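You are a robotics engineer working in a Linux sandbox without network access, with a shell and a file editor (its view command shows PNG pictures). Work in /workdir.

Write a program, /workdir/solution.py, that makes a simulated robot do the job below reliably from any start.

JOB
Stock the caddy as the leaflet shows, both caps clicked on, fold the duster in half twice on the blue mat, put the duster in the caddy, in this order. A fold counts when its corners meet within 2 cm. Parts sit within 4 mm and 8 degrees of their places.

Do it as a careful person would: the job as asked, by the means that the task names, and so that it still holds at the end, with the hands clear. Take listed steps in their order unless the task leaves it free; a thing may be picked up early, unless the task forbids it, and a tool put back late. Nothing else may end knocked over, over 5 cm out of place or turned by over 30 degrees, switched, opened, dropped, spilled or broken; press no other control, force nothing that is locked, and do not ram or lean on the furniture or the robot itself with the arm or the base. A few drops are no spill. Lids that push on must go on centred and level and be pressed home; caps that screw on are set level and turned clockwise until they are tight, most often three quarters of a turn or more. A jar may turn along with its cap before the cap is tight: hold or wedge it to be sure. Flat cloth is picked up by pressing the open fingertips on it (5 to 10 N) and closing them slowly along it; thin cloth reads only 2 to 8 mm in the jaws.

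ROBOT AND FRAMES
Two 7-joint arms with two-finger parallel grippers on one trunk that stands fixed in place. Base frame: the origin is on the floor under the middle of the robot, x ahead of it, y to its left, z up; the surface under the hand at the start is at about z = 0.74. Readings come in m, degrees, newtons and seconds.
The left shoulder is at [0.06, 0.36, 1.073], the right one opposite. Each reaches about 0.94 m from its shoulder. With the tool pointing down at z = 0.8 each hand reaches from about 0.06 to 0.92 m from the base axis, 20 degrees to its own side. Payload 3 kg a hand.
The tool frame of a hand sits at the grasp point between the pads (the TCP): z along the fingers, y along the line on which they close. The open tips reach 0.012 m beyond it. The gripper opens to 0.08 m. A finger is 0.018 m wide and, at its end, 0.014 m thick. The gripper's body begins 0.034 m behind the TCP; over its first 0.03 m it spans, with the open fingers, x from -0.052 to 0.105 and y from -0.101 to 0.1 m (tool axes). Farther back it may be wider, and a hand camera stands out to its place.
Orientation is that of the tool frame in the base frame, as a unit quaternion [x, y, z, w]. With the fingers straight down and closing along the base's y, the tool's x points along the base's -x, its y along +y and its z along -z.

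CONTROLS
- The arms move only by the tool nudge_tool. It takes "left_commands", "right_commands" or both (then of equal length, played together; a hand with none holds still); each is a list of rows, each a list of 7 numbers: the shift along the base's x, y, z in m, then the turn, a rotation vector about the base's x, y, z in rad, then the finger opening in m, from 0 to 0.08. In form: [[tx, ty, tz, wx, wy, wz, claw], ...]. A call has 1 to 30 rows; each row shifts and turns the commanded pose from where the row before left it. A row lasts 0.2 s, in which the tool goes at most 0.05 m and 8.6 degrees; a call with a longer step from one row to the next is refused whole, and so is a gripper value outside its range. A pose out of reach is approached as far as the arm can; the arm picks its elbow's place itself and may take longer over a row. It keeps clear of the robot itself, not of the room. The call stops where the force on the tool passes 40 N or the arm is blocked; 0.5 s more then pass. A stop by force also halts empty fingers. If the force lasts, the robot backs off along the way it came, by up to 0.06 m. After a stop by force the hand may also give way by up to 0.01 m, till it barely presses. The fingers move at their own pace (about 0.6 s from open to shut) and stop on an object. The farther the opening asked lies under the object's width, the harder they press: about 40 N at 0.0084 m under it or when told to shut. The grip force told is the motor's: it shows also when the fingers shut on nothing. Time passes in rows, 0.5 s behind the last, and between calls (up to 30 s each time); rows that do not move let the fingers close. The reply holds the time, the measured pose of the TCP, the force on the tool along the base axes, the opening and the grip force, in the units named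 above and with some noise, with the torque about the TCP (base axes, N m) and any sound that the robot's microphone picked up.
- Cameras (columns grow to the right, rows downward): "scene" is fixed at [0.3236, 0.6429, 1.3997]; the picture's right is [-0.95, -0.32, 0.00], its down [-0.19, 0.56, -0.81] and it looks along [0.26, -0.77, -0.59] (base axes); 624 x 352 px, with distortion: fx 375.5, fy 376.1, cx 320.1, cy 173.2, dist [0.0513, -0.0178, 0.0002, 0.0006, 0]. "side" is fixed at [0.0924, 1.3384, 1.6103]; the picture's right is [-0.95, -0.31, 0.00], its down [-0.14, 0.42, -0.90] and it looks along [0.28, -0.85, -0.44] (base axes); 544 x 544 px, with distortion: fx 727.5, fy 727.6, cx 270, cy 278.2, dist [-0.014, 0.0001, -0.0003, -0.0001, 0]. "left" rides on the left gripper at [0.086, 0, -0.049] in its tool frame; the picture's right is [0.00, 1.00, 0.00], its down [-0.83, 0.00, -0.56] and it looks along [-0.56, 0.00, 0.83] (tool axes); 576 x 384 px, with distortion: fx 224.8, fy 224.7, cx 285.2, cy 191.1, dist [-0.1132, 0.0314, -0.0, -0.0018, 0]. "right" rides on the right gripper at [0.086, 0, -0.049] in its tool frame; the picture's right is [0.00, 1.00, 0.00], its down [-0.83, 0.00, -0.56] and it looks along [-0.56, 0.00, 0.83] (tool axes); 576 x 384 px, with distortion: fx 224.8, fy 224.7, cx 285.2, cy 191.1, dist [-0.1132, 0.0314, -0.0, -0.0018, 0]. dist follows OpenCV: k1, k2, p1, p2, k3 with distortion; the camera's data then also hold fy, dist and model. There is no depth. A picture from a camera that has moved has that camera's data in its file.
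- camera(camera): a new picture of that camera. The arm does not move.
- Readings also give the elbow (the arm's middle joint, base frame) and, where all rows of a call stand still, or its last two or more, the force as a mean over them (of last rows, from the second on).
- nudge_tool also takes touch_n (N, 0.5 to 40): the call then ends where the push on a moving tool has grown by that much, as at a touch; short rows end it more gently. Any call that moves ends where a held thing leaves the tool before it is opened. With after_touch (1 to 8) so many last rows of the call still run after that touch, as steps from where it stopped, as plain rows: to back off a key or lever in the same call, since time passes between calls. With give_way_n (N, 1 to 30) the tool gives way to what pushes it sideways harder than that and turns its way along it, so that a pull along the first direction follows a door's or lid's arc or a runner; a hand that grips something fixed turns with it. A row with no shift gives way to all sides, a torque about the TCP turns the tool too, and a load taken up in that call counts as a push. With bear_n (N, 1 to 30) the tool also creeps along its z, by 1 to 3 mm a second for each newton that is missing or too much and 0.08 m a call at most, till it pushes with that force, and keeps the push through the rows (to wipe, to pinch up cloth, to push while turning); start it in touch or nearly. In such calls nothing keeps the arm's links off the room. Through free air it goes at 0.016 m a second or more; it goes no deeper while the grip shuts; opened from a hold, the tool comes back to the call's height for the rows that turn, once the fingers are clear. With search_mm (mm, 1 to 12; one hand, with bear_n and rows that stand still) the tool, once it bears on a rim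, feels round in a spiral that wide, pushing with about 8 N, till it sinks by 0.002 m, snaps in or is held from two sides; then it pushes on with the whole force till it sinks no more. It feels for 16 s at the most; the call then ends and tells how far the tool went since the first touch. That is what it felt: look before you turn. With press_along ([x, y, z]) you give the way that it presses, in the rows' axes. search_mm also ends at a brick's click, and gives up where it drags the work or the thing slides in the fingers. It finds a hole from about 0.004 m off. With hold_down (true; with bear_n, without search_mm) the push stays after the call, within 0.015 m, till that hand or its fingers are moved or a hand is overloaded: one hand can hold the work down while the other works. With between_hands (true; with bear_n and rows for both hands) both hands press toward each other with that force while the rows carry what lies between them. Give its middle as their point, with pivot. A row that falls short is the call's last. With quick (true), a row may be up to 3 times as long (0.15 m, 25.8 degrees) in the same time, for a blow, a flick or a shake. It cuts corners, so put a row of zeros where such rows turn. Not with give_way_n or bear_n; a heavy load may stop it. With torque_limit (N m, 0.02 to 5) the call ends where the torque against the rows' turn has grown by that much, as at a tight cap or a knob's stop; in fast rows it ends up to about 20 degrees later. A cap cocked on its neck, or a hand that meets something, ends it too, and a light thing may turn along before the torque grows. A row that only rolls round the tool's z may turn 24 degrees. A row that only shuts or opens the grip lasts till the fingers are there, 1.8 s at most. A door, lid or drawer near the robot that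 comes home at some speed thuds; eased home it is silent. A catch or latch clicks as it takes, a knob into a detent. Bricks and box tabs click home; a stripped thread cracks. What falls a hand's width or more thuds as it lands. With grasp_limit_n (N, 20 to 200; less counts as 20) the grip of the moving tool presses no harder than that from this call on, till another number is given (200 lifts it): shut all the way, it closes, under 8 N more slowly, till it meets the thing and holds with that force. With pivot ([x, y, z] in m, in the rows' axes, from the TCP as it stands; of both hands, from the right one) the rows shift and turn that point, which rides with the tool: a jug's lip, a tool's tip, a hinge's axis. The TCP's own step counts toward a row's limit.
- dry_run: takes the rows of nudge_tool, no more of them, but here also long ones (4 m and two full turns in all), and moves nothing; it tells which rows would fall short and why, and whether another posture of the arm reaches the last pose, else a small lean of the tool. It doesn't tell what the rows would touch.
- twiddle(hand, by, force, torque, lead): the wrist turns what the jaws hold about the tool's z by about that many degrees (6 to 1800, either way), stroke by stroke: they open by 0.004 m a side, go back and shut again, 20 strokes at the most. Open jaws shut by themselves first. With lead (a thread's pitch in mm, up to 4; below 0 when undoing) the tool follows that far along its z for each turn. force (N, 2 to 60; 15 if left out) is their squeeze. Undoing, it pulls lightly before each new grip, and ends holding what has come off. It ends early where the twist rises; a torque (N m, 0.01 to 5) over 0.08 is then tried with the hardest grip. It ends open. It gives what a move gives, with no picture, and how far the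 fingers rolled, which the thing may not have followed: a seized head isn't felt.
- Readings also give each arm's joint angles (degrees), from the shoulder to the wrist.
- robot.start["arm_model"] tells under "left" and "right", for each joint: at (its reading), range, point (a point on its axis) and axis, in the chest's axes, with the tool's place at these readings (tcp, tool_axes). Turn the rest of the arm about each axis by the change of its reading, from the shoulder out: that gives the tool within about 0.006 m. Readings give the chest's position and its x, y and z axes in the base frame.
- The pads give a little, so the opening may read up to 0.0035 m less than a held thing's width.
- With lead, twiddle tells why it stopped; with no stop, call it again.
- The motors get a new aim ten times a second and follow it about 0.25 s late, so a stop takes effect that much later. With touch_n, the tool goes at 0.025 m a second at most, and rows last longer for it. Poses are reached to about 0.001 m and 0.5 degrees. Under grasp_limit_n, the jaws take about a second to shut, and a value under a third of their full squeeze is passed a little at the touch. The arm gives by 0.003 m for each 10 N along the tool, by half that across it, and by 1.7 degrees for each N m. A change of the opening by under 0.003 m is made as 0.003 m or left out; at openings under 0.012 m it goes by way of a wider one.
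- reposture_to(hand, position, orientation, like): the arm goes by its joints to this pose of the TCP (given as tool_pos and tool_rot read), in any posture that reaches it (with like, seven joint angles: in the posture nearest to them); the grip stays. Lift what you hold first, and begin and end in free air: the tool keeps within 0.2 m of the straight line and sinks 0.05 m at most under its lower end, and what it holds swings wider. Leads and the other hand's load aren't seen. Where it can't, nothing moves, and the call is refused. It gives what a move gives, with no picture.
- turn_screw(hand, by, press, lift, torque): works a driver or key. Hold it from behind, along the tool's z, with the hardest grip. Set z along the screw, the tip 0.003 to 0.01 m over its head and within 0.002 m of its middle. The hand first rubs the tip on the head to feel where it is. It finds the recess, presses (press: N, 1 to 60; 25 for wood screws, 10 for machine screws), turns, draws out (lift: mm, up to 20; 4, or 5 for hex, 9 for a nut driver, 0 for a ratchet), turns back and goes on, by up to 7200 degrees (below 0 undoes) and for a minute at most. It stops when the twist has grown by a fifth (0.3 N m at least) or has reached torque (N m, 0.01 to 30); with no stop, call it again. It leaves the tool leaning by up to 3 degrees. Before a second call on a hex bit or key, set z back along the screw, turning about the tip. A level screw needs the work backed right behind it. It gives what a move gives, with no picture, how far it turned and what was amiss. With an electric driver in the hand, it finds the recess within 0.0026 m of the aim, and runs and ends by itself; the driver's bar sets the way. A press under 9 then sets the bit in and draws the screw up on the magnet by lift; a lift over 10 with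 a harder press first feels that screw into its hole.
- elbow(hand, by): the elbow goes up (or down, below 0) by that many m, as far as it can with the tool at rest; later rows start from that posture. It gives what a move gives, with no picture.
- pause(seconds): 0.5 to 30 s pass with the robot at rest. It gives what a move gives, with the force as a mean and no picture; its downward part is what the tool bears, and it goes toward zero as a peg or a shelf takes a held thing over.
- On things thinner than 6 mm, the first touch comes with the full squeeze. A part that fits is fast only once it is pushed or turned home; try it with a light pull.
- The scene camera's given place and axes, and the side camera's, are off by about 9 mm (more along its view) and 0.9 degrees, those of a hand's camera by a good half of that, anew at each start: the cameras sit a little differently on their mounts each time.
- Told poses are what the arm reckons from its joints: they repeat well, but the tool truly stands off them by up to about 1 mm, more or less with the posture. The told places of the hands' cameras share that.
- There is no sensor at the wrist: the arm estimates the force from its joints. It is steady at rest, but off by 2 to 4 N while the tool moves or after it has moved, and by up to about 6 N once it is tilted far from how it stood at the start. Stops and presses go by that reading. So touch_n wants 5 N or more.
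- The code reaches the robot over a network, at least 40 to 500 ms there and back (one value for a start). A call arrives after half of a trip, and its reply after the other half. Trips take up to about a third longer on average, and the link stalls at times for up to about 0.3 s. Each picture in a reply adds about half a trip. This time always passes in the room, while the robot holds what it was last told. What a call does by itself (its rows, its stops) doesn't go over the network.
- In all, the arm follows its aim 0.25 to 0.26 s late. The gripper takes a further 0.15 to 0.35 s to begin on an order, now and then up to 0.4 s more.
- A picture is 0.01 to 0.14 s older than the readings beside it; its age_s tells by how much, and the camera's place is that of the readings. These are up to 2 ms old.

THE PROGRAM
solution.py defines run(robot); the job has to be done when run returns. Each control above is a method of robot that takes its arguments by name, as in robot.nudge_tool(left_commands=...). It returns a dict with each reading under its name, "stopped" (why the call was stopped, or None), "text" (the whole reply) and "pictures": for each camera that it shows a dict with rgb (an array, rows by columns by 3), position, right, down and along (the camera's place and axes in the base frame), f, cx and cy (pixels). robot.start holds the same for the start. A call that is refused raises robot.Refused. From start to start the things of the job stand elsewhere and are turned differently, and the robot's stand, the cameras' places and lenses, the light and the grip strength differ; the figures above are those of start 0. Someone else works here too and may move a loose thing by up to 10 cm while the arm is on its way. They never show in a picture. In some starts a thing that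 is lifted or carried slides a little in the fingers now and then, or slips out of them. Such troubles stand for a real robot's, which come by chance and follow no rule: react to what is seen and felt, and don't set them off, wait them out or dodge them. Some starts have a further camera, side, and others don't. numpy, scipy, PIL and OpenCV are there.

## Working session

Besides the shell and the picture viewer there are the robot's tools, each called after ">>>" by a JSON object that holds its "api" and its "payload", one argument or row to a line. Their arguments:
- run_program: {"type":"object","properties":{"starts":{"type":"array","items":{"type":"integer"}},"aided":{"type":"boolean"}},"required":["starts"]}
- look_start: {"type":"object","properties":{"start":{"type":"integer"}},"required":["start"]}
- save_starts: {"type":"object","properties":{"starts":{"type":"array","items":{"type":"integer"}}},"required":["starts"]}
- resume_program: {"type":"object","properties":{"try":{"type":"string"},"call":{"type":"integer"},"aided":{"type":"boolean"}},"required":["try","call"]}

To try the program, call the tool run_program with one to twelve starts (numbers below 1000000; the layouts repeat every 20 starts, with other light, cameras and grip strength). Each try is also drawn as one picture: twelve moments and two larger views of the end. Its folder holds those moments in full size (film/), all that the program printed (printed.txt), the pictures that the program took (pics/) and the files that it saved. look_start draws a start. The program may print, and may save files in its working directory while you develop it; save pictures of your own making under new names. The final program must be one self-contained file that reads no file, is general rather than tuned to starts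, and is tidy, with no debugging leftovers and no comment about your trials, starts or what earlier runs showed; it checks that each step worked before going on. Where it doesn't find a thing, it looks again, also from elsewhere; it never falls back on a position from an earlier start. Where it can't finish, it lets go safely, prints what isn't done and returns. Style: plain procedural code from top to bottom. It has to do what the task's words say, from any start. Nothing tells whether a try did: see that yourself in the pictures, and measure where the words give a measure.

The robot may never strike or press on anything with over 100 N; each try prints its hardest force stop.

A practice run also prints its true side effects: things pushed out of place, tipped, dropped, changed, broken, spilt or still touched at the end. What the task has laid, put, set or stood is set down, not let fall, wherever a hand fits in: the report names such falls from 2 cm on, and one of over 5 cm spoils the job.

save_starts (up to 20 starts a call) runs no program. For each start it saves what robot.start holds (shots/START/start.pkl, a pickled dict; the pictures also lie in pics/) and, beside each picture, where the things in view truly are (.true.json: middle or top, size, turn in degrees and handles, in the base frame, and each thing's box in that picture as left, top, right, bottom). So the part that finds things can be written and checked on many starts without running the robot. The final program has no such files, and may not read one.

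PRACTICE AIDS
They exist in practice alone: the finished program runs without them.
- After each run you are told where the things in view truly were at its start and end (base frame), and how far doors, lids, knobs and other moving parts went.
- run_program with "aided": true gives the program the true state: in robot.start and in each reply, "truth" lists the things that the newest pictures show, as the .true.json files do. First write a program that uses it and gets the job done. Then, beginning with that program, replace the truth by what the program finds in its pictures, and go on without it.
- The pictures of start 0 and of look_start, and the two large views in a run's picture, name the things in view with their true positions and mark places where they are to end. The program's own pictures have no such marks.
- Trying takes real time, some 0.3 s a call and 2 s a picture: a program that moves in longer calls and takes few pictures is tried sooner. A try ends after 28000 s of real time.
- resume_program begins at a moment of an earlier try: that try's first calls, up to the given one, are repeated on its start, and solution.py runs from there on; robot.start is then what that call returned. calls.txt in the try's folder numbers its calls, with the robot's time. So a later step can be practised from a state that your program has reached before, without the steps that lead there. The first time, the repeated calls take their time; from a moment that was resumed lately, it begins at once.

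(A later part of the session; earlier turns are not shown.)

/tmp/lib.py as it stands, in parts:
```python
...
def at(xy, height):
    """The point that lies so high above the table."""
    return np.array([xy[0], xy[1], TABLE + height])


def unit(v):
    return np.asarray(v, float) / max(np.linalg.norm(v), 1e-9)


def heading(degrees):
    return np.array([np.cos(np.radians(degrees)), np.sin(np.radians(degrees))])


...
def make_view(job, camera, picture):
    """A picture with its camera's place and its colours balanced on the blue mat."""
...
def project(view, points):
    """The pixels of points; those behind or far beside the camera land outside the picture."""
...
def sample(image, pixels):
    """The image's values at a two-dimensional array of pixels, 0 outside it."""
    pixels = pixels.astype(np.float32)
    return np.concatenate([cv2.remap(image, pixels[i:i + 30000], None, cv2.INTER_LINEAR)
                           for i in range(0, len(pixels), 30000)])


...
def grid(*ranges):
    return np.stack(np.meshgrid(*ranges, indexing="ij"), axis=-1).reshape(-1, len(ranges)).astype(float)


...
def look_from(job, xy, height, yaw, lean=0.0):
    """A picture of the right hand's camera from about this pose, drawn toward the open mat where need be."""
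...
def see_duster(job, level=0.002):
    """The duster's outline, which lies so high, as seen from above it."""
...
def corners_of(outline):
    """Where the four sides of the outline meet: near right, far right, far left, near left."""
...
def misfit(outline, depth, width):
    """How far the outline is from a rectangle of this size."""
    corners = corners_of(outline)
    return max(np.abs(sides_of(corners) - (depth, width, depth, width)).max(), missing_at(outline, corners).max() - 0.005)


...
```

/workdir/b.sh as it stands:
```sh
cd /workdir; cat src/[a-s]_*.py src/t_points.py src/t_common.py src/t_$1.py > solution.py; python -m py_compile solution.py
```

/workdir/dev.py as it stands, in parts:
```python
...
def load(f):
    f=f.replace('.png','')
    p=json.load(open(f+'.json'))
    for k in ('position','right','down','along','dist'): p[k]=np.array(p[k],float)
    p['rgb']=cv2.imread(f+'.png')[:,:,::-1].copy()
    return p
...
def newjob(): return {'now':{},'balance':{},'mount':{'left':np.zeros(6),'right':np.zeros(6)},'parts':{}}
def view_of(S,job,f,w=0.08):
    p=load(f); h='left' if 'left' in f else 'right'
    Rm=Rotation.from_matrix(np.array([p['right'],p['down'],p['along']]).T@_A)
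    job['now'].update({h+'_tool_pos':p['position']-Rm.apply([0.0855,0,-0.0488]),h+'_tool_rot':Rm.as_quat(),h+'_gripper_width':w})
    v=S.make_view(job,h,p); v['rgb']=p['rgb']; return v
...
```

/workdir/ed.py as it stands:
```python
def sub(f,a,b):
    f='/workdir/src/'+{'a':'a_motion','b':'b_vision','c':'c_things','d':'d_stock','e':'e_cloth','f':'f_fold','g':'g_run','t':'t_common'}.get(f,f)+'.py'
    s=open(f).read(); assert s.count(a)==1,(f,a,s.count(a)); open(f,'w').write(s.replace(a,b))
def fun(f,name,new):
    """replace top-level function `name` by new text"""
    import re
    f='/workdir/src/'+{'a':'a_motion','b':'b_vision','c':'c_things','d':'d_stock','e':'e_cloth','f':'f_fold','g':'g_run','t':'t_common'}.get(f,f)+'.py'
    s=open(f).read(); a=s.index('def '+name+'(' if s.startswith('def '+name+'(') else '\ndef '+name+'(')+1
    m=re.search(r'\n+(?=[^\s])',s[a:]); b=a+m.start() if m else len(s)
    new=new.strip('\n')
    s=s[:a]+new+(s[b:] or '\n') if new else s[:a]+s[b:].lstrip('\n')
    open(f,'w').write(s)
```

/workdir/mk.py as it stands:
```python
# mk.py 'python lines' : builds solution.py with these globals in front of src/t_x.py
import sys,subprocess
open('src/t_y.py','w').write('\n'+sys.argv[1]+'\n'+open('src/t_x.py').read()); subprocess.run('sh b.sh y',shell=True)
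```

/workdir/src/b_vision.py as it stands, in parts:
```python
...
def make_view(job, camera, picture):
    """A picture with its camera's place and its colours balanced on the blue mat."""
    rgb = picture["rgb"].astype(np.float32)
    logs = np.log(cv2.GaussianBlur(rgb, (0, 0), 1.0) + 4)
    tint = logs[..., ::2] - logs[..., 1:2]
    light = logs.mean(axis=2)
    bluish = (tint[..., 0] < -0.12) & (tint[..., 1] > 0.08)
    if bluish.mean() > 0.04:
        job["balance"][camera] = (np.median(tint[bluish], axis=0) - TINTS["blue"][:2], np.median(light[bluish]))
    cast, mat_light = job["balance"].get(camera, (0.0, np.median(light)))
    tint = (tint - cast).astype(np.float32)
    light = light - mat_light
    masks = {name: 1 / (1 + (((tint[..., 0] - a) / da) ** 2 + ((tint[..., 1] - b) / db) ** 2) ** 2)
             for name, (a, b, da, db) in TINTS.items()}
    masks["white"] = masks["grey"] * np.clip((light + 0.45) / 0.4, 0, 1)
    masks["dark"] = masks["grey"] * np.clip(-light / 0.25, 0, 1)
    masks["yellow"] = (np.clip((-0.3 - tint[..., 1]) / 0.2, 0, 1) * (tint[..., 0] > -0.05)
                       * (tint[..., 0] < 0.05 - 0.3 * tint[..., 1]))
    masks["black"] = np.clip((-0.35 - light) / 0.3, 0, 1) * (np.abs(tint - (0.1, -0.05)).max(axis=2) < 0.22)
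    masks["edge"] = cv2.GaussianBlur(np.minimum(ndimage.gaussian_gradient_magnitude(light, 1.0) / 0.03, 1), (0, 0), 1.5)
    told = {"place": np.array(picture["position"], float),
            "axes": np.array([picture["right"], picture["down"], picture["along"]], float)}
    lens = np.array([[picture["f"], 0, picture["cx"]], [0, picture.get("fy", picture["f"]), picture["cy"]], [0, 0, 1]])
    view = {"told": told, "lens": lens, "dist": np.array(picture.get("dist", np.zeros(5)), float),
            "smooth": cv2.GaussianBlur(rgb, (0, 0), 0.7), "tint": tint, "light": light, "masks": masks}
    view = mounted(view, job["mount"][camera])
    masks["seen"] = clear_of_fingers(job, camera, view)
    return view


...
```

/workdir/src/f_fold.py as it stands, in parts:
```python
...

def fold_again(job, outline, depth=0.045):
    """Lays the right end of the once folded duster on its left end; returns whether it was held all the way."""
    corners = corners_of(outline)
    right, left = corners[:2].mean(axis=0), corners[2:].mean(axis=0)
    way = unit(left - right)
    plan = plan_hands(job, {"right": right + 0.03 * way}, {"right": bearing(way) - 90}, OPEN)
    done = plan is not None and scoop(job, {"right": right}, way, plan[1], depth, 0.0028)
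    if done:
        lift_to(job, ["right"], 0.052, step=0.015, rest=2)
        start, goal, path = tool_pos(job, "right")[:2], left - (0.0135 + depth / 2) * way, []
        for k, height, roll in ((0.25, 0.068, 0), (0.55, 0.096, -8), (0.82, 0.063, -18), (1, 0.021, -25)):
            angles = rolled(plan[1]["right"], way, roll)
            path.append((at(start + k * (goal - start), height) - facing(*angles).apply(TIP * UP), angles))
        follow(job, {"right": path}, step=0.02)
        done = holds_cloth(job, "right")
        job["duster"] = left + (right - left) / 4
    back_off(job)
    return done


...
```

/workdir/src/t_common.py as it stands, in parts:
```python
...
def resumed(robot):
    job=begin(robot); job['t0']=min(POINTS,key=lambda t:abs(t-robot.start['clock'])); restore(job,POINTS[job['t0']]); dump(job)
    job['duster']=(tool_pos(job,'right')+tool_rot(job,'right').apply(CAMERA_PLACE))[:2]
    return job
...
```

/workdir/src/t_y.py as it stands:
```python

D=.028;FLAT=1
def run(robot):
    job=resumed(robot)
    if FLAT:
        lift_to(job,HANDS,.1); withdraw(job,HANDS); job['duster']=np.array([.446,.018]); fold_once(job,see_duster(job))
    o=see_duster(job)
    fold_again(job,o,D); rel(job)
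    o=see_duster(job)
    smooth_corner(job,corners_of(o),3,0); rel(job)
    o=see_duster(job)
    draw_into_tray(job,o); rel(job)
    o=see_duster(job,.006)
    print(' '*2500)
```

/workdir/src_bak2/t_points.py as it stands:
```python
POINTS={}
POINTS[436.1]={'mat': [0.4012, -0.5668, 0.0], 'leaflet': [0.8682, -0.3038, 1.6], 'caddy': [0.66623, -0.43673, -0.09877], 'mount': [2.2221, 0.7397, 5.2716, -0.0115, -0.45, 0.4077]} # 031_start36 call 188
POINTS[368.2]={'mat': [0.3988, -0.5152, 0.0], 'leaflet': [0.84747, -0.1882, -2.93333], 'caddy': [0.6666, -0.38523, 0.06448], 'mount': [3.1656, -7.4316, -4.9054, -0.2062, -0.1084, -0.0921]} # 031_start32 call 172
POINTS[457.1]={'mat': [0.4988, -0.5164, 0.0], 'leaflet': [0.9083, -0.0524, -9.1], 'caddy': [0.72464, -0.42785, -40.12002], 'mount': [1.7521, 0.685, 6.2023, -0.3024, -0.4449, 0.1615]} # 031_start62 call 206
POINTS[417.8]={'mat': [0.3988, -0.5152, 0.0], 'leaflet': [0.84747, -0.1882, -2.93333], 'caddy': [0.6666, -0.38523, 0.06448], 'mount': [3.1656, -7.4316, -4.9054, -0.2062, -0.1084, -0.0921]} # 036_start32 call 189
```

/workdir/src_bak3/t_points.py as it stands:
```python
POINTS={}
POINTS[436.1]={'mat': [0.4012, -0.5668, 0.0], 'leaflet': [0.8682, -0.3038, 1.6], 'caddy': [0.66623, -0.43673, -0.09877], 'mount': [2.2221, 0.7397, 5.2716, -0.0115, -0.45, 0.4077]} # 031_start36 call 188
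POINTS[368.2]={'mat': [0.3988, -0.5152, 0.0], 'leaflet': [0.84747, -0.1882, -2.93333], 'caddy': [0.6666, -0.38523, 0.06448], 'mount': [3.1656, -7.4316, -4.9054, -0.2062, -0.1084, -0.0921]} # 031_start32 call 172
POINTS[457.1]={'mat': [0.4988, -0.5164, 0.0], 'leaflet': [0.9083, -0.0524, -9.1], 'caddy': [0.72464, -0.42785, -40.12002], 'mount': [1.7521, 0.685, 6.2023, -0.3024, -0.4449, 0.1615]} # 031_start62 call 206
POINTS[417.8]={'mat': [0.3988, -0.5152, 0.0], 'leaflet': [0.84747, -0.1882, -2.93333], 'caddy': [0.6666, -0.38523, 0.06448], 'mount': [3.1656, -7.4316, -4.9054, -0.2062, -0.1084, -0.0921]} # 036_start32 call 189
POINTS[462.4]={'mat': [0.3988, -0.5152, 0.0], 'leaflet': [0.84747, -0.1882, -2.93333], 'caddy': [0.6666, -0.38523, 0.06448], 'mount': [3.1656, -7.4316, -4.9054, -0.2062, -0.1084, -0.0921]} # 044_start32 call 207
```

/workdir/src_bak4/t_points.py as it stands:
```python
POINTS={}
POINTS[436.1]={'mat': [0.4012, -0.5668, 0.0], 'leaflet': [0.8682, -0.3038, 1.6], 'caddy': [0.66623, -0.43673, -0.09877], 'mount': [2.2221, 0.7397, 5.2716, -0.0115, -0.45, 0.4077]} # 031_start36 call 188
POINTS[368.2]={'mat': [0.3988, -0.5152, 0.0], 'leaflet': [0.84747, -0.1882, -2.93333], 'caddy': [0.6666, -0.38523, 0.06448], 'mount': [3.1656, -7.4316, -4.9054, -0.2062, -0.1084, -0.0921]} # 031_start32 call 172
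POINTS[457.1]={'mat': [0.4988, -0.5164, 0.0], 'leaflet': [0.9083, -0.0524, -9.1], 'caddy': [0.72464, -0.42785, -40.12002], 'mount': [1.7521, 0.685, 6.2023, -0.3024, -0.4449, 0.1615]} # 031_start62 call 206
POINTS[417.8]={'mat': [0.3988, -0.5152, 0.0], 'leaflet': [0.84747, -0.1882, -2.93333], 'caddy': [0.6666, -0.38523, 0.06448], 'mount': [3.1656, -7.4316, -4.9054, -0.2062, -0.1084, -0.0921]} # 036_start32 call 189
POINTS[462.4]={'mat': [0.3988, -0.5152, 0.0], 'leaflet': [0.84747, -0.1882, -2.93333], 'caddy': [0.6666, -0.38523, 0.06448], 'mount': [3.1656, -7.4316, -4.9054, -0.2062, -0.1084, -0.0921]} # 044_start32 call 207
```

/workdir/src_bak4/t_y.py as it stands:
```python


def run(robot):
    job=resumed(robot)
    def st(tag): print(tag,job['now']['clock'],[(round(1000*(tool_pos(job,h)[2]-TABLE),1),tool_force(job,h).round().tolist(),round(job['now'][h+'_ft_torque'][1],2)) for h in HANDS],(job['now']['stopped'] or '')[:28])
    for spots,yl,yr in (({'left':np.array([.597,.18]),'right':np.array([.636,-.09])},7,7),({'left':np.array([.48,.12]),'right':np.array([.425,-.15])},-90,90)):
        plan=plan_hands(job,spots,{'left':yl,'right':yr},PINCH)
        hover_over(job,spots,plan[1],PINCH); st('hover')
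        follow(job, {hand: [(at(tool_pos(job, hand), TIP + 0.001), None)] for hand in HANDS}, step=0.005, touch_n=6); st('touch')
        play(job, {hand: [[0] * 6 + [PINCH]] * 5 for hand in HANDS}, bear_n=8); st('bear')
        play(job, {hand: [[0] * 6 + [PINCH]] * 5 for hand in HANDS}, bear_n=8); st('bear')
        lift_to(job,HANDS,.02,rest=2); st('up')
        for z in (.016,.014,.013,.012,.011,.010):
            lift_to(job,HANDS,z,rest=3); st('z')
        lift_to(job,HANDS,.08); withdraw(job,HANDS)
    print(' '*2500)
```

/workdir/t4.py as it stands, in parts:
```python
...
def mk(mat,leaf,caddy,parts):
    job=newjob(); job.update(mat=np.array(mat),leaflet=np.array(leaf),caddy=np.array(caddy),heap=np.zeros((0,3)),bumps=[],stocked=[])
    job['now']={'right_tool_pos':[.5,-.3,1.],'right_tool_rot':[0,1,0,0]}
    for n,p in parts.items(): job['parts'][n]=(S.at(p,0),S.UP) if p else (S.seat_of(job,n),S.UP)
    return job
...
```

View /workdir/v/a.png

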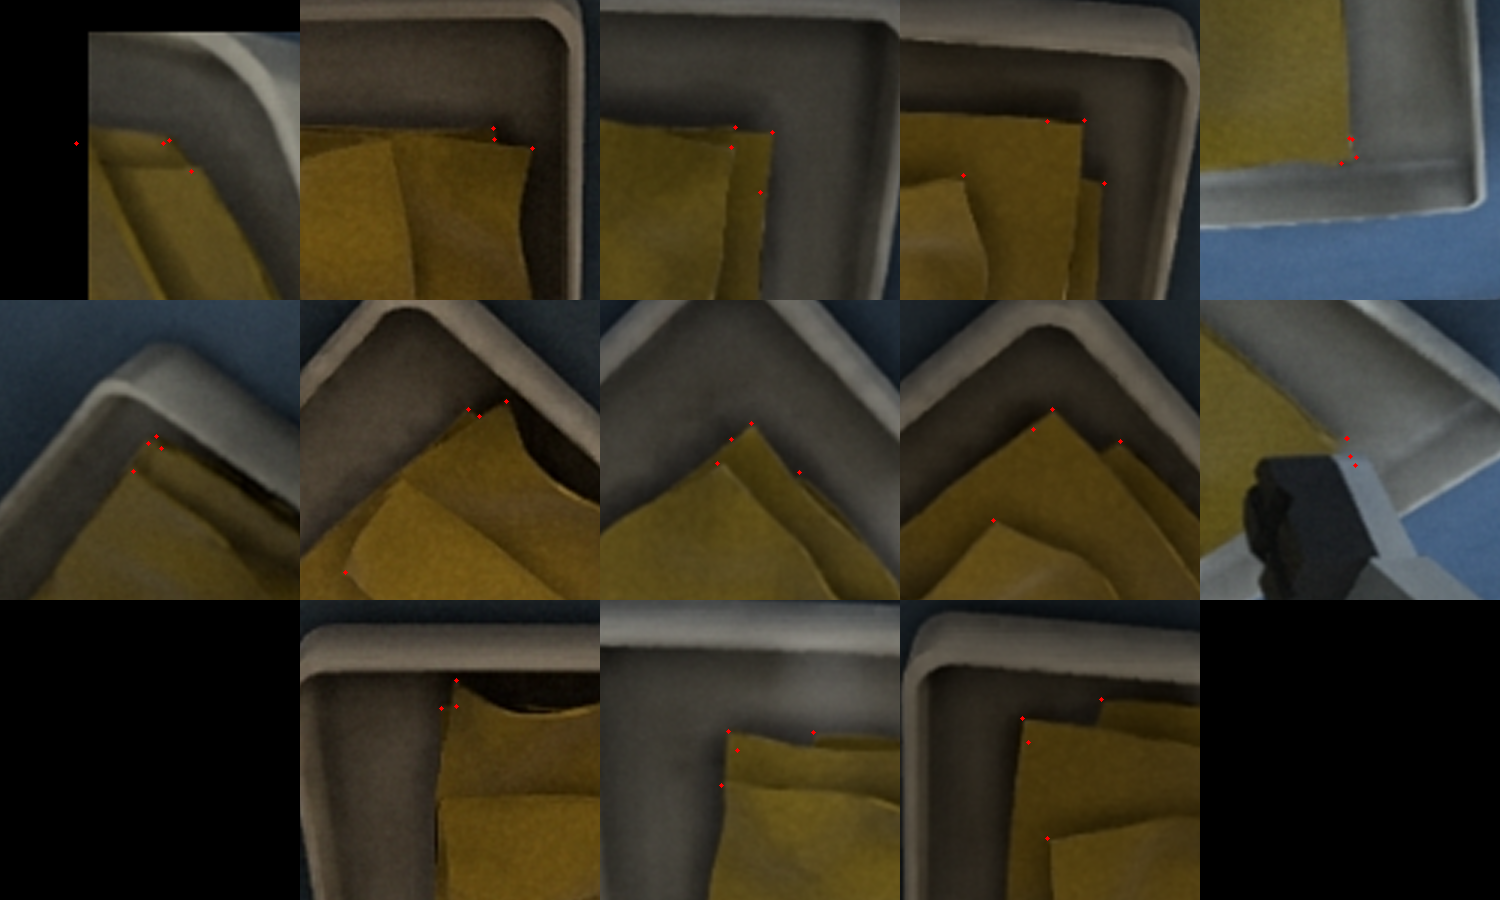

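```bash
cd /workdir && for d in runs/059* runs/060*; do grep -v '^ *$' $d/printed.txt | cut -c1-260 | tail -12; done; ls runs/057_start41 runs/057_start41/pics | tail -30 | tr '\n' ' '
```

```text
STATE {'mat': [0.3988, -0.5152, 0.0], 'leaflet': [0.84747, -0.1882, -2.93333], 'caddy': [0.6666, -0.38523, 0.06448], 'mount': [3.1656, -7.4316, -4.9054, -0.2062, -0.1084, -0.0921]}
SEE 1 419.2 0.5 0.756 (493 -111 16) (496 -109 12) (500 163 7) (498 159 15) Q [[490 -115] [626 -118] [626 160] [490 162]] [136. 278. 136. 278.] [3, 4]
  took 436.9 13 {'r': 0.0035} [7]
   rel [  5. -15.   0.  -9.] [-2. -9.  0. -7.] [1. 9. 2. 6.] trail -7 0.0235
SEE 2 448.1 0.26 0.77 (499 168 1) (492 148 9) (501 163 2) (494 154 6) Q [[489 20] [629 26] [631 163] [492 172]] [140. 137. 140. 152.] [21, 5, 17, 14, 6, 11]
   rel [  7. -12.   0.  -9.] [ -4. -14.   0.  -9.] [1. 3. 2. 3.] trail 27 0.0798
SEE 3 466.4 0.27 0.766 (496 171 1) (486 152 3) (500 164 2) (491 155 3) Q [[489 26] [629 26] [625 165] [482 173]] [139. 139. 143. 148.] [21, 8, 18, 16, 5, 12]
  entry (np.float64(0.0354), array([ 0.00112539, -0.99999937]), array([ 0.54265269, -0.43211518]), array([ 0.06448,  0.     , -6.     ]))
  took 484.2 13 {'r': 0.008} [3]
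  C 497.5 (478 -313 7) (469 -331 9) (481 -316 6) (471 -325 7) [[543, -433, 30]]
   rel [  3. -15.   0.  -9.] [ -3. -12.   0. -10.] [6. 8. 5. 7.] trail 110 0.0242
SEE 4 509.3 0.26 0.769 (478 -313 6) (469 -331 8) (481 -316 5) (471 -325 7) Q [[471 -458] [610 -452] [610 -319] [468 -310]] [139. 134. 142. 148.] [20, 4, 19, 13, 6, 13]
  took 434.7 7 {'l': 0.0023, 'r': 0.0023} [1, 3]
SEE 2 458.4 0.51 0.756 (418 162 15) (410 -113 1) (415 -121 3) (413 156 1) Q [[405 -118] [542 -115] [548 159] [413 163]] [137. 273. 135. 281.] [9, 7]
  took 483.0 13 {'r': 0.0029} [7]
   rel [-4. 13.  0. -6.] [-18.  -3.   0. -17.] [9. 3. 9. 1.] trail -8 0.0238
SEE 3 504.5 0.27 0.763 (411 156 9) (426 173 3) (429 160 9) (412 154 1) Q [[409 27] [546 22] [553 160] [410 176]] [137. 138. 144. 150.] [22, 18, 13, 2, 23, 18]
   rel [ -7.  10.   0. -10.] [-15.  -1.   0. -14.] [9. 1. 5. 1.] trail 24 0.08
SEE 4 529.2 0.27 0.761 (407 159 9) (421 176 1) (422 166 5) (408 156 1) Q [[406 31] [542 26] [551 163] [406 181]] [136. 137. 146. 150.] [22, 16, 10, 3, 23, 17]
  entry (np.float64(0.033400000000000006), array([ 0.00192614, -0.99999814]), array([ 0.34588202, -0.43204655]), array([  0.11036, -20.     ,  -6.     ]))
  took 549.5 13 {'r': 0.0081} [7]
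  C 564.4 (264 -322 14) (276 -314 10) (275 -324 10) (264 -326 5) [[345, -433, 31]]
   rel [ 1. 10.  0. -3.] [-11.   1.   0. -11.] [14. 10. 10.  5.] trail 103 0.0241
SEE 5 575.5 0.27 0.767 (264 -322 14) (276 -313 10) (275 -323 10) (264 -326 5) Q [[270 -459] [405 -453] [408 -319] [260 -307]] [135. 135. 148. 152.] [15, 11, 10, 4, 17, 11]
117_right.json 117_right.png 119_right.json 119_right.png 125_right.json 125_right.png 131_right.json 131_right.png 137_right.json 137_right.png 168_right.json 168_right.png 191_right.json 191_right.png 211_right.json 211_right.png 231_right.json 231_right.png 247_right.json 247_right.png 258_right.json 258_right.png 265_right.json 265_right.png 268_right.json 268_right.png 270_right.json 270_right.png 272_right.json 272_right.png 
```

```bash
cd /workdir && cat > ds.py <<'E'
# dataset of top views of the twice folded duster
import glob,re,numpy as np,json,cv2,dev,ast
S=dev.lib()
def items(pres):
  for pre in pres:
    for d in sorted(glob.glob('runs/'+pre+'*')):
        L=open(d+'/printed.txt').read().split('\n')
        st=[ast.literal_eval(l[6:]) for l in L if l.startswith('STATE')]
        if not st: continue
        pics=sorted(glob.glob(d+'/pics/*_right.json')); 
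        calls={int(l.split()[0].strip('.:')):l for l in open(d+'/calls.txt') if l.strip() and l.split()[0].strip('.:').isdigit()}
        for l in L:
            if l.startswith('SEE'):
                n=int(l.split()[1]); t=float(l.split()[2]); z=np.load(f'{d}/see{n:02d}.npz')
                if len(z['corners']) and S.misfit(z['outline'],.137,.139)<.025: yield d,n,t,z,st[0],calls
if __name__=='__main__':
    for d,n,t,z,st,calls in items(['057_start41']): print(d,n,t); print([c[:100] for k,c in calls.items() if 245<k<250])
E
python ds.py; cat pt.py | head -20
```

```text
runs/057_start41 6 466.2
[]
runs/057_start41 7 506.8
[]
# pt.py run:t[:x0,y0,x1,y1] ... -> crops of hand pictures nearest to the times, v/a.png ; run:sN = see pic
import sys,glob,os,cv2,numpy as np
ims=[]
for a in sys.argv[1:]:
    r,t,*box=a.split(':'); d=glob.glob('runs/'+r+'*')[0]
    if t[0]=='s': im=cv2.imread(f'{d}/see{int(t[1:]):02d}.png')
    else:
        ts=[float(l.split()[1]) for l in open(d+'/calls.txt') if l.split()[-1]=='camera']
        fs=sorted((f for f in glob.glob(d+'/pics/*.png') if not os.path.basename(f).startswith('000')),key=lambda f:int(os.path.basename(f).split('_')[0]))
        ts=ts[len(ts)-len(fs):]; f=fs[int(np.argmin(np.abs(np.array(ts)-float(t))))]
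        im=cv2.imread(f)
        if 'scene' not in f and 'side' not in f: im=cv2.rotate(im,cv2.ROTATE_180)
        x0,y0,x1,y1=map(int,box[0].split(',')) if box else (170,60,410,300); im=im[y0:y1,x0:x1]
    im=cv2.resize(np.clip(im*1.3,0,255).astype(np.uint8),(380,380),interpolation=cv2.INTER_CUBIC); cv2.putText(im,a,(2,12),0,.45,(0,0,255)); ims.append(im)
n=min(4,len(ims))
while len(ims)%n: ims.append(ims[0]*0)
cv2.imwrite('v/a.png',np.vstack([np.hstack(ims[i:i+n]) for i in range(0,len(ims),n)]))
```

```bash
cd /workdir && cat > ds.py <<'E'
# dataset of top views of the twice folded duster
import glob,re,os,numpy as np,json,cv2,dev,ast
S=dev.lib()
def pic_at(d,t):
    ts=[float(l.split()[1]) for l in open(d+'/calls.txt') if l.split()[-1]=='camera']
    fs=sorted((f for f in glob.glob(d+'/pics/*.png') if not os.path.basename(f).startswith('000')),key=lambda f:int(os.path.basename(f).split('_')[0]))
    ts=np.array(ts[len(ts)-len(fs):]); return fs[int(np.argmin(np.where(ts>t-.01,ts-t,99)))]
def items(pres):
  for pre in pres:
    for d in sorted(glob.glob('runs/'+pre+'*')):
        L=open(d+'/printed.txt').read().split('\n')
        st=[ast.literal_eval(l[6:]) for l in L if l.startswith('STATE')]
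        if not st: continue
        for l in L:
            if l.startswith('SEE'):
                n=int(l.split()[1]); t=float(l.split()[2]); z=np.load(f'{d}/see{n:02d}.npz')
                if len(z['corners']) and S.misfit(z['outline'],.137,.139)<.025:
                    job=dev.newjob(); job['mount']['right']=np.array(st[0]['mount'])
                    for k in ('mat','caddy','leaflet'): job[k]=np.array(st[0][k])
                    yield d[5:].replace('start','')+f'#{n}',job,dev.view_of(S,job,pic_at(d,t)),z['outline'],z['corners']
if __name__=='__main__':
    ims=[]
    for name,job,v,o,C in items(['057','059','060']):
        c=C[:,:2].mean(0); t=np.arange(-.04,.04,.0003)[:260]
        X=np.stack(np.broadcast_arrays(c[0]-t[:,None],c[1]-t[None,:],C[:,2].mean()),-1)
        im=cv2.remap(v['rgb'][:,:,::-1].copy(),S.project(v,X).astype(np.float32),None,cv2.INTER_CUBIC); im=np.clip(im*(220/np.percentile(im,90)),0,255).astype(np.uint8)
        cv2.putText(im,name,(2,12),0,.45,(0,0,255)); ims.append(im)
    n=6
    while len(ims)%n: ims.append(ims[0]*0)
    cv2.imwrite('v/a.png',np.vstack([np.hstack(ims[i:i+n]) for i in range(0,len(ims),n)]))
E
python ds.py
```

```text
(no output)
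```

View /workdir/v/a.png

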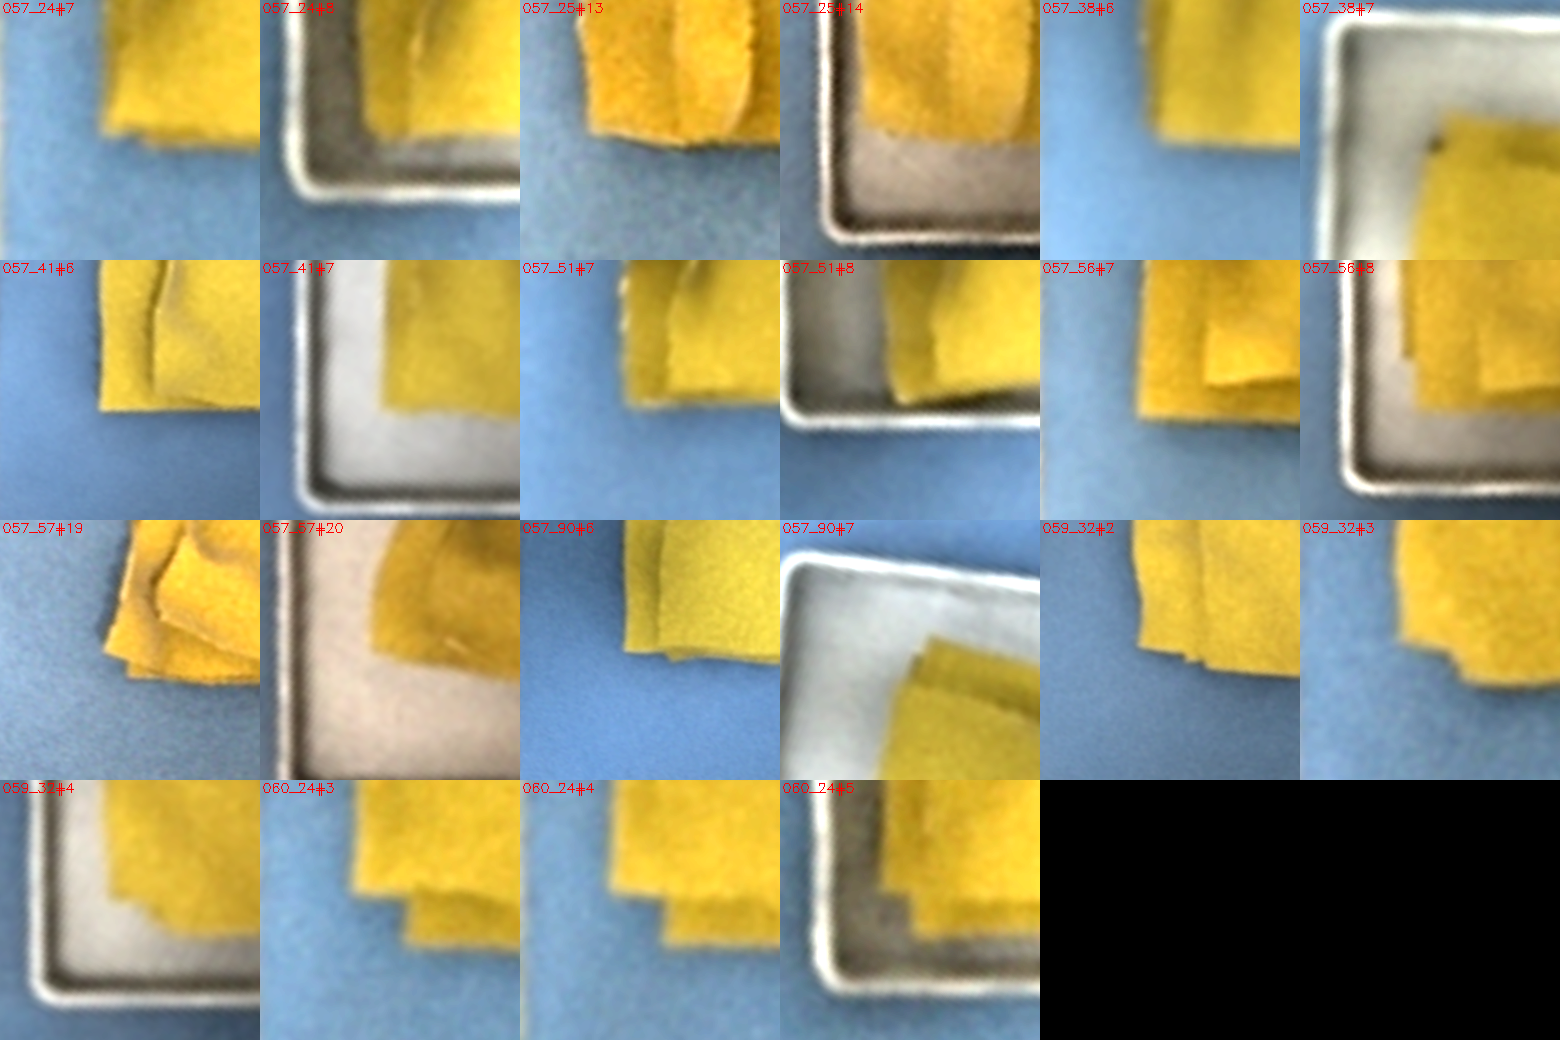

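```bash
cd /workdir && cat rs.py; tail -2 runs/059*/calls.txt; tail -2 runs/060*/calls.txt
```

```text
# rs.py try t [state_try] : registers the last nudge call at or before time t as a resume point (src/t_points.py)
import sys,re,os
d,t=sys.argv[1],float(sys.argv[2]); sd=sys.argv[3] if len(sys.argv)>3 else d
c=[l.split() for l in open(f'runs/{d}/calls.txt')]
c=[x for x in c if x[-1] in('nudge_tool','reposture_to') and float(x[1])<=t][-1]
st=[l for l in open(f'runs/{sd}/printed.txt') if l.startswith('STATE')][0][6:].strip()
if not os.path.exists('src/t_points.py'): open('src/t_points.py','w').write('POINTS={}\n')
open('src/t_points.py','a').write(f'POINTS[{c[1]}]={st} # {d} call {c[0]}\n')
print(d,'call',c[0],'t',c[1])
232 509.3 s reposture_to
233 509.3 s camera
233 575.5 s nudge_tool
234 575.8 s camera
```

```bash
cd /workdir && python rs.py 059_start32 510 && cat > src/t_x.py <<'E'
def run(robot):
    job=resumed(robot)
    o=see_duster(job,.006); c=corners_of(o)[3]+(0.008,-0.008); out={}
    for k,(yaw,h,th) in enumerate(((-60,.05,15),(-60,.05,30),(-60,.05,45),(-60,.045,60),(-88,.05,35),(-10,.05,35))):
        v=look_from(job,c+(0.086-(h+.041)*np.tan(np.radians(th)))*heading(yaw),h,yaw)
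        out.update({f'rgb{k}':job['rgb'],f'place{k}':v['place'],f'axes{k}':v['axes'],'lens':v['lens'],'dist':v['dist']})
    np.savez_compressed("close.npz",outline=o,corners=np.array(job['T'].get('own_corners',[])),**out)
    print(' '*2500)
E
python mk.py ""
```

```text
059_start32 call 232 t 509.3
```

>>> {"api": "resume_program", "payload": {
  "try": "059_start32",
  "call": 232,
  "aided": true
}}

```text
start 32: the program ran to its end; ended at 533 s after 15 calls; force stops 0; side effects: none; picture: runs/061_start32/film.png
truly, at the start (base frame, m): screen spray middle [0.782, -0.19, 0.788], turned 114.0 degrees; swab tube middle [0.744, -0.261, 0.775], turned 0.0 degrees; dusting brush middle [0.618, -0.209, 0.777], turned -145.0 degrees; key cleaner middle [0.692, -0.209, 0.78], turned -97.0 degrees; spray cap middle [0.57, -0.254, 0.753], turned 174.0 degrees; tube cap middle [0.556, -0.19, 0.748], turned 156.0 degrees; duster middle [0.58, -0.037, 0.766], its own corners [[0.546, -0.063, 0.741], [0.614, -0.098, 0.741], [0.587, -0.128, 0.741], [0.601, 0.038, 0.741]], 16% lying open; blue mat top [0.747, -0.158, 0.74], turned -90.0 degrees; caddy top [0.542, -0.386, 0.744], turned -90.0 degrees; caddy middle [0.574, -0.386, 0.752], turned -90.0 degrees; postal box lid flap middle [0.602, 0.3, 0.741], turned to 0.0 degrees (shut 90.0, open 0.0); keyboard middle [0.29, -0.708, 1.044], turned 180.0 degrees; postal box left lid wing middle [0.714, 0.394, 0.741], turned to 0.0 degrees (shut 90.0, open 0.0); postal box lid middle [0.602, 0.397, 0.741], turned to 0.0 degrees (shut 90.0, open 0.0)
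truly, at the end (base frame, m): screen spray middle [0.667, -0.32, 0.792], turned 112.0 degrees; swab tube middle [0.667, -0.37, 0.779], turned 61.0 degrees; dusting brush middle [0.666, -0.415, 0.781], turned -15.0 degrees; key cleaner middle [0.666, -0.457, 0.784], turned -67.0 degrees; spray cap middle [0.667, -0.32, 0.831], turned -177.0 degrees; tube cap middle [0.667, -0.37, 0.815], turned -17.0 degrees; duster middle [0.539, -0.385, 0.749], its own corners [[0.478, -0.313, 0.746], [0.469, -0.331, 0.748], [0.481, -0.316, 0.745], [0.471, -0.325, 0.747]], 26% lying open; blue mat top [0.747, -0.158, 0.74], turned -90.0 degrees; caddy top [0.542, -0.386, 0.744], turned -90.0 degrees; caddy middle [0.574, -0.386, 0.752], turned -90.0 degrees; postal box right lid wing middle [0.49, 0.394, 0.741], turned to 0.0 degrees (shut 90.0, open 0.0); postal box right back ear middle [0.48, 0.5, 0.741], turned to 0.0 degrees (shut 90.0, open 0.0); postal box lid middle [0.602, 0.397, 0.741], turned to 0.0 degrees (shut 90.0, open 0.0); postal box back wall middle [0.602, 0.499, 0.741], turned to -0.0 degrees (shut 90.0, open 0.0); postal box right side middle [0.48, 0.607, 0.741], turned to 0.0 degrees (shut 90.0, open 0.0); postal box lid flap middle [0.602, 0.3, 0.741], turned to 0.0 degrees (shut 90.0, open 0.0)
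truly, parts that move: postal box lid flap turns from 90 (shut) to 0 (open) degrees: 0 at the start, 0 to 0 on the way, 0 at the end; postal box left lid wing turns from 90 (shut) to 0 (open) degrees: 0 at the start, 0 to 0 on the way, 0 at the end; postal box lid turns from 90 (shut) to 0 (open) degrees: 0 at the start, 0 to 0 on the way, 0 at the end; postal box right lid wing turns from 90 (shut) to 0 (open) degrees: 0 at the start, 0 to 0 on the way, 0 at the end; postal box right back ear turns from 90 (shut) to 0 (open) degrees: 0 at the start, 0 to 0 on the way, 0 at the end; postal box back wall turns from 90 (shut) to 0 (open) degrees: -0 at the start, -0 to -0 on the way, -0 at the end; postal box right side turns from 90 (shut) to 0 (open) degrees: 0 at the start, 0 to 0 on the way, 0 at the end; postal box left back ear turns from 90 (shut) to 0 (open) degrees: 0 at the start, 0 to 0 on the way, 0 at the end
```

```bash
cd /workdir && cat > cv.py <<'E'
import sys,glob,numpy as np,cv2,dev
S=dev.lib()
ims=[]
for f in sys.argv[3:]:
    z=np.load(f)
    for k in range(9):
        if f'rgb{k}' not in z: continue
        v={'place':z[f'place{k}'],'axes':z[f'axes{k}'],'lens':z['lens'],'dist':z['dist']}
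        P=S.project(v,z['corners']); c=P.mean(0)
        M=np.array([[2.5,0,150-2.5*c[0]],[0,2.5,150-2.5*c[1]]])
        im=cv2.warpAffine(z[f'rgb{k}'][:,:,::-1].copy(),M,(300,300),flags=cv2.INTER_CUBIC); im=np.clip(im*(200/np.percentile(im,90)),0,255).astype(np.uint8)
        if sys.argv[1]=='1':
          for p in P: cv2.circle(im,tuple((2.5*(p-c)+150).astype(int)),2,(0,0,255),-1)
        ims.append(im)
n=int(sys.argv[2])
while len(ims)%n: ims.append(ims[0]*0)
cv2.imwrite('v/a.png',np.vstack([np.hstack(ims[i:i+n]) for i in range(0,len(ims),n)]))
E
python cv.py 1 3 runs/061*/close.npz
```

```text
(no output)
```

View /workdir/v/a.png

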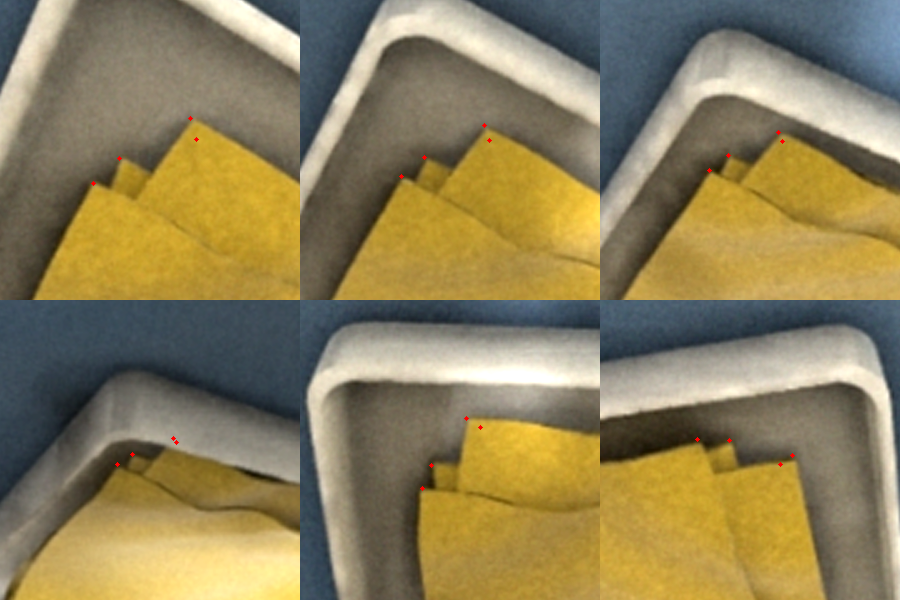

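```bash
cd /workdir && python - <<'E'
from ed import *
sub('f','''def fold_again(''','''def layer_corners(view, place, ways):
    """The corners of the layers that show round a place; from each, edges run along both ways."""
    steps = np.arange(-0.02, 0.07, 0.0004)
    points = place + np.c_[grid(steps, steps) @ ways, np.zeros(len(steps) ** 2)].reshape(len(steps), len(steps), 3)
    pixels = project(view, points)
    yellow = sample(view["masks"]["yellow"], pixels)
    light = np.log(sample(view["smooth"], pixels)[..., :2].mean(axis=2) + 4)
    inside = ndimage.minimum_filter(yellow, 5) > 0.5
    lines = []
    for axis in (0, 1):
        order = (1 - axis, axis)
        fall = ndimage.gaussian_filter(light, 4, order) - ndimage.gaussian_filter(light, 1, order)
        grain = 1.5 * np.median(np.abs(fall[inside])) if inside.any() else 1
        edge = np.clip(inside * fall / (GR * grain) - 12 * ~inside * ndimage.gaussian_filter(yellow, 1, order), -1, 1)
        reach = np.arange(3, LEN)
        lines.append(np.max([np.mean([np.roll(edge, (-k, -round(k * slope)), (1 - axis, axis)) for k in reach], axis=0)
                             for slope in np.linspace(-0.6, 0.6, 17)], axis=0))
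    rating = ndimage.gaussian_filter(np.minimum(*lines), 0.7)[:-LEN, :-LEN]
    global RR; RR = rating, light  # dev
    return points[:-LEN, :-LEN][(rating == ndimage.maximum_filter(rating, 13)) & (rating > TH), :2]


def fold_again(''')
E
cat > dt.py <<'E'
import sys,glob,numpy as np,cv2,dev
S=dev.lib(); exec(sys.argv[1],S.__dict__)
ims=[]
def views(f):
    z=np.load(f)
    if not len(z['corners']): return
    Q=S.corners_of(z['outline']); C=z['corners']
    aim=z['aim'] if 'aim' in z else C[:,:2].mean(0)
    i=np.argmin(np.linalg.norm(Q-aim[:2],axis=1)); ways=np.array([S.unit(Q[i-1]-Q[i]),S.unit(Q[i-3]-Q[i])])
    C=C[np.linalg.norm(C[:,:2]-Q[i],axis=1)<.09]
    if not len(C): return
    best=None
    for k in range(9):
        if f'rgb{k}' not in z: continue
        d=C.mean(0)-z[f'place{k}']; t=ways@d[:2]/-d[2]; m=np.linalg.norm(t-(.15,.42))
        if m<.45 and (best is None or m<best[0]): best=m,k
    if best:
        k=best[1]; K=z['lens']; A=z[f'axes{k}']
        job=dev.newjob(); job['now']={'right_tool_pos':np.array([9,9,9.]),'right_tool_rot':[0,1,0,0],'right_gripper_width':.08}
        d=f.rsplit('/',1)[0]
        if 'balance' in z: job['balance']['right']=(z['balance'][:2],z['balance'][2])
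        p={'rgb':z[f'rgb{k}'],'position':z[f'place{k}'],'right':A[0],'down':A[1],'along':A[2],'f':K[0,0],'fy':K[1,1],'cx':K[0,2],'cy':K[1,2],'dist':z['dist']}
        yield S.make_view(job,'right',p),Q[i],ways,C,p['rgb']
for f in sys.argv[2:]:
    for v,c,ways,C,rgb in views(f):
        lev=.010 if c[1]<-.2 else .006
        P=S.layer_corners(v,S.at(c,lev),ways); G=C[:,None]-C
        sp=np.linalg.norm(P[:,None]-P,axis=2).max() if len(P) else 0
        txt=f"{f[5:].replace('start','').replace('/close','#')[:-4]} {1000*sp:.0f} xy{1000*np.linalg.norm(G[...,:2],axis=2).max():.0f} 3d{1000*np.linalg.norm(G,axis=2).max():.0f}"
        t=np.arange(-.012,.053,.00025); X=S.at(c,lev)+np.c_[S.grid(t,t)@ways,np.zeros(len(t)**2)].reshape(len(t),len(t),3)
        im=cv2.remap(rgb[:,:,::-1].copy(),S.project(v,X).astype(np.float32),None,cv2.INTER_CUBIC); im=np.clip(im*(200/np.percentile(im,90)),0,255).astype(np.uint8)
        px=lambda p:tuple(int(x) for x in ((np.linalg.solve(ways.T,p-c)+.012)/.00025)[::-1])
        for p in C: q=v['place']+(p-v['place'])*(v['place'][2]-.74-lev)/(v['place'][2]-p[2]); cv2.circle(im,px(q[:2]),2,(0,0,255),-1)
        for p in P:
            a=np.round((np.linalg.solve(ways.T,p-c)+.02)/.0004).astype(int); cv2.circle(im,px(p),5,(255,0,0),1); cv2.putText(im,'%d'%(100*S.RR[0][a[0],a[1]]),(px(p)[0]+6,px(p)[1]+12),0,.4,(255,0,0))
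        cv2.putText(im,txt,(2,254),0,.5,(0,0,0)); ims.append(im)
n=6
while len(ims)%n: ims.append(ims[0]*0)
cv2.imwrite('v/a.png',np.vstack([np.hstack(ims[i:i+n]) for i in range(0,len(ims),n)]))
E
time python dt.py "GR=3;LEN=32;TH=0.45" runs/05*/close*.npz runs/061*/close.npz
```

```text
real	0m4.596s
user	0m4.480s
sys	0m0.188s
```

View /workdir/v/a.png

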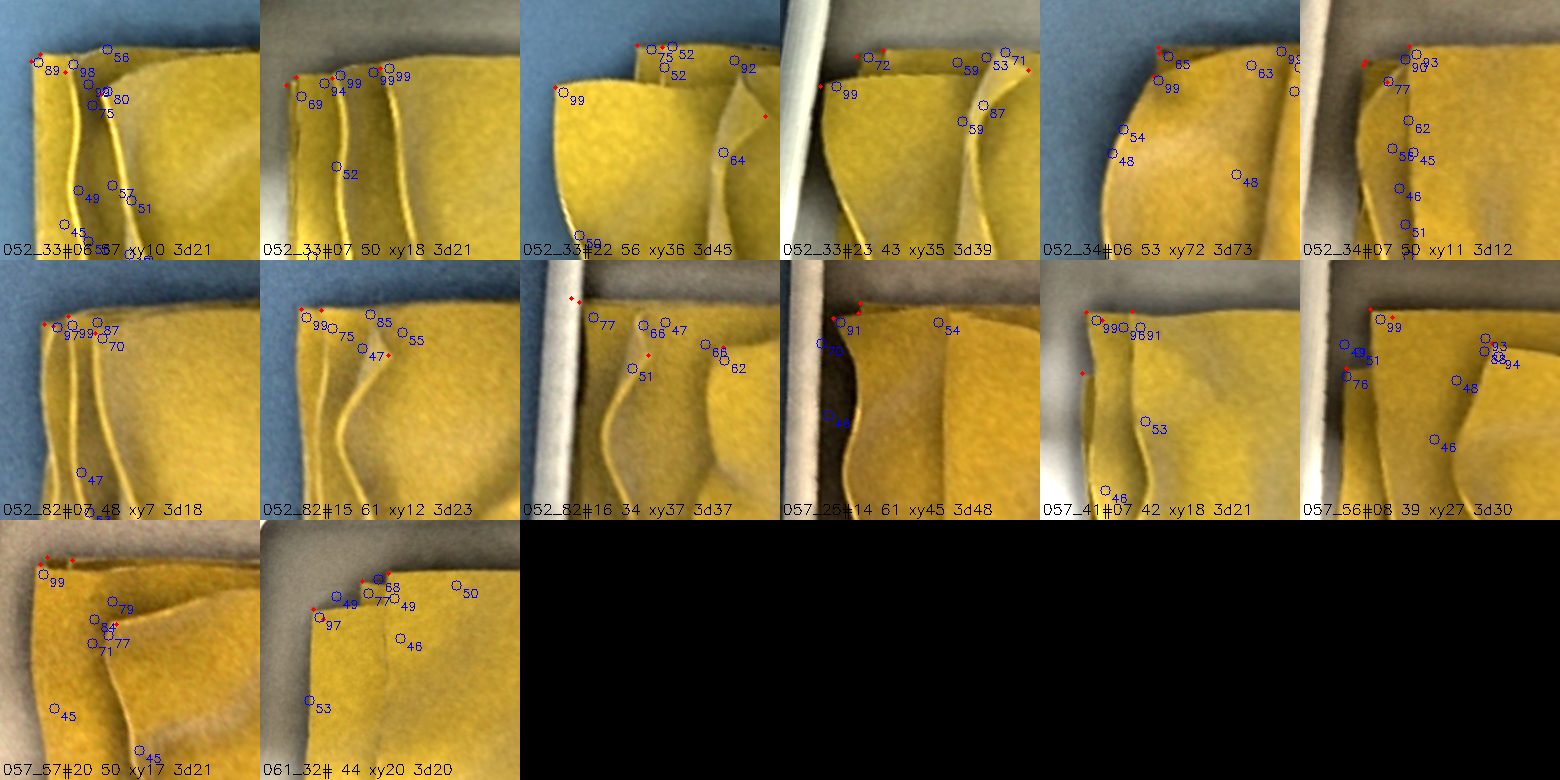

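```bash
cd /workdir && python - <<'E'
from ed import *
fun('f','layer_corners','''def layer_corners(view, place, ways):
    """The corners of the layers that show round a place; from each, edges run along both ways."""
    steps = np.arange(-0.02, 0.07, 0.0004)
    points = place + np.c_[grid(steps, steps) @ ways, np.zeros(len(steps) ** 2)].reshape(len(steps), len(steps), 3)
    pixels = project(view, points)
    colours = sample(view["smooth"], pixels)
    yellow = colours[..., :2].mean(axis=2) - colours[..., 2]
    cloth = sample(view["tint"], pixels)[..., 1] < 0.5 * np.median(sample(view["tint"], pixels)[125:, 125:, 1])
    light = np.log(np.maximum(yellow + BL * colours[..., 2], 0) + 8)
    rise = np.array([ndimage.gaussian_filter(light, 1, order) - ndimage.gaussian_filter(light, 4, order) for order in ((1, 0), (0, 1))])
    rise /= GR * 1.5 * np.median(np.abs(rise[:, 125:, 125:]))
    rim = ~ndimage.minimum_filter(cloth, 5)
    rise = np.where(rim, [6 * ndimage.gaussian_filter(cloth * 1.0, 1, order) for order in ((1, 0), (0, 1))], rise)
    rise /= np.maximum(np.linalg.norm(rise, axis=0), 1)
    lines = []
    for order in (1, -1):
        lines.append([])
        for turn in range(-32, 33, 4):
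            edge = np.tensordot(heading(turn + 90)[::order], rise, 1)
            lines[-1].append(np.mean([np.roll(edge, -np.rint(k * heading(turn)[::order]).astype(int), (0, 1)) for k in range(2, LEN)], axis=0))
    rating = np.minimum(lines[0], ndimage.maximum_filter1d(lines[1][::-1], 13, axis=0)).max(axis=0)
    rating = ndimage.gaussian_filter(rating, 1)[:-LEN, :-LEN]
    global RR; RR = rating, light  # dev
    return points[:-LEN, :-LEN][(rating == ndimage.maximum_filter(rating, 13)) & (rating > TH), :2]
''')
E
time python dt.py "GR=3;LEN=32;TH=0.36;BL=1" runs/05*/close*.npz runs/061*/close.npz
```

```text
real	0m5.069s
user	0m4.989s
sys	0m0.251s
```

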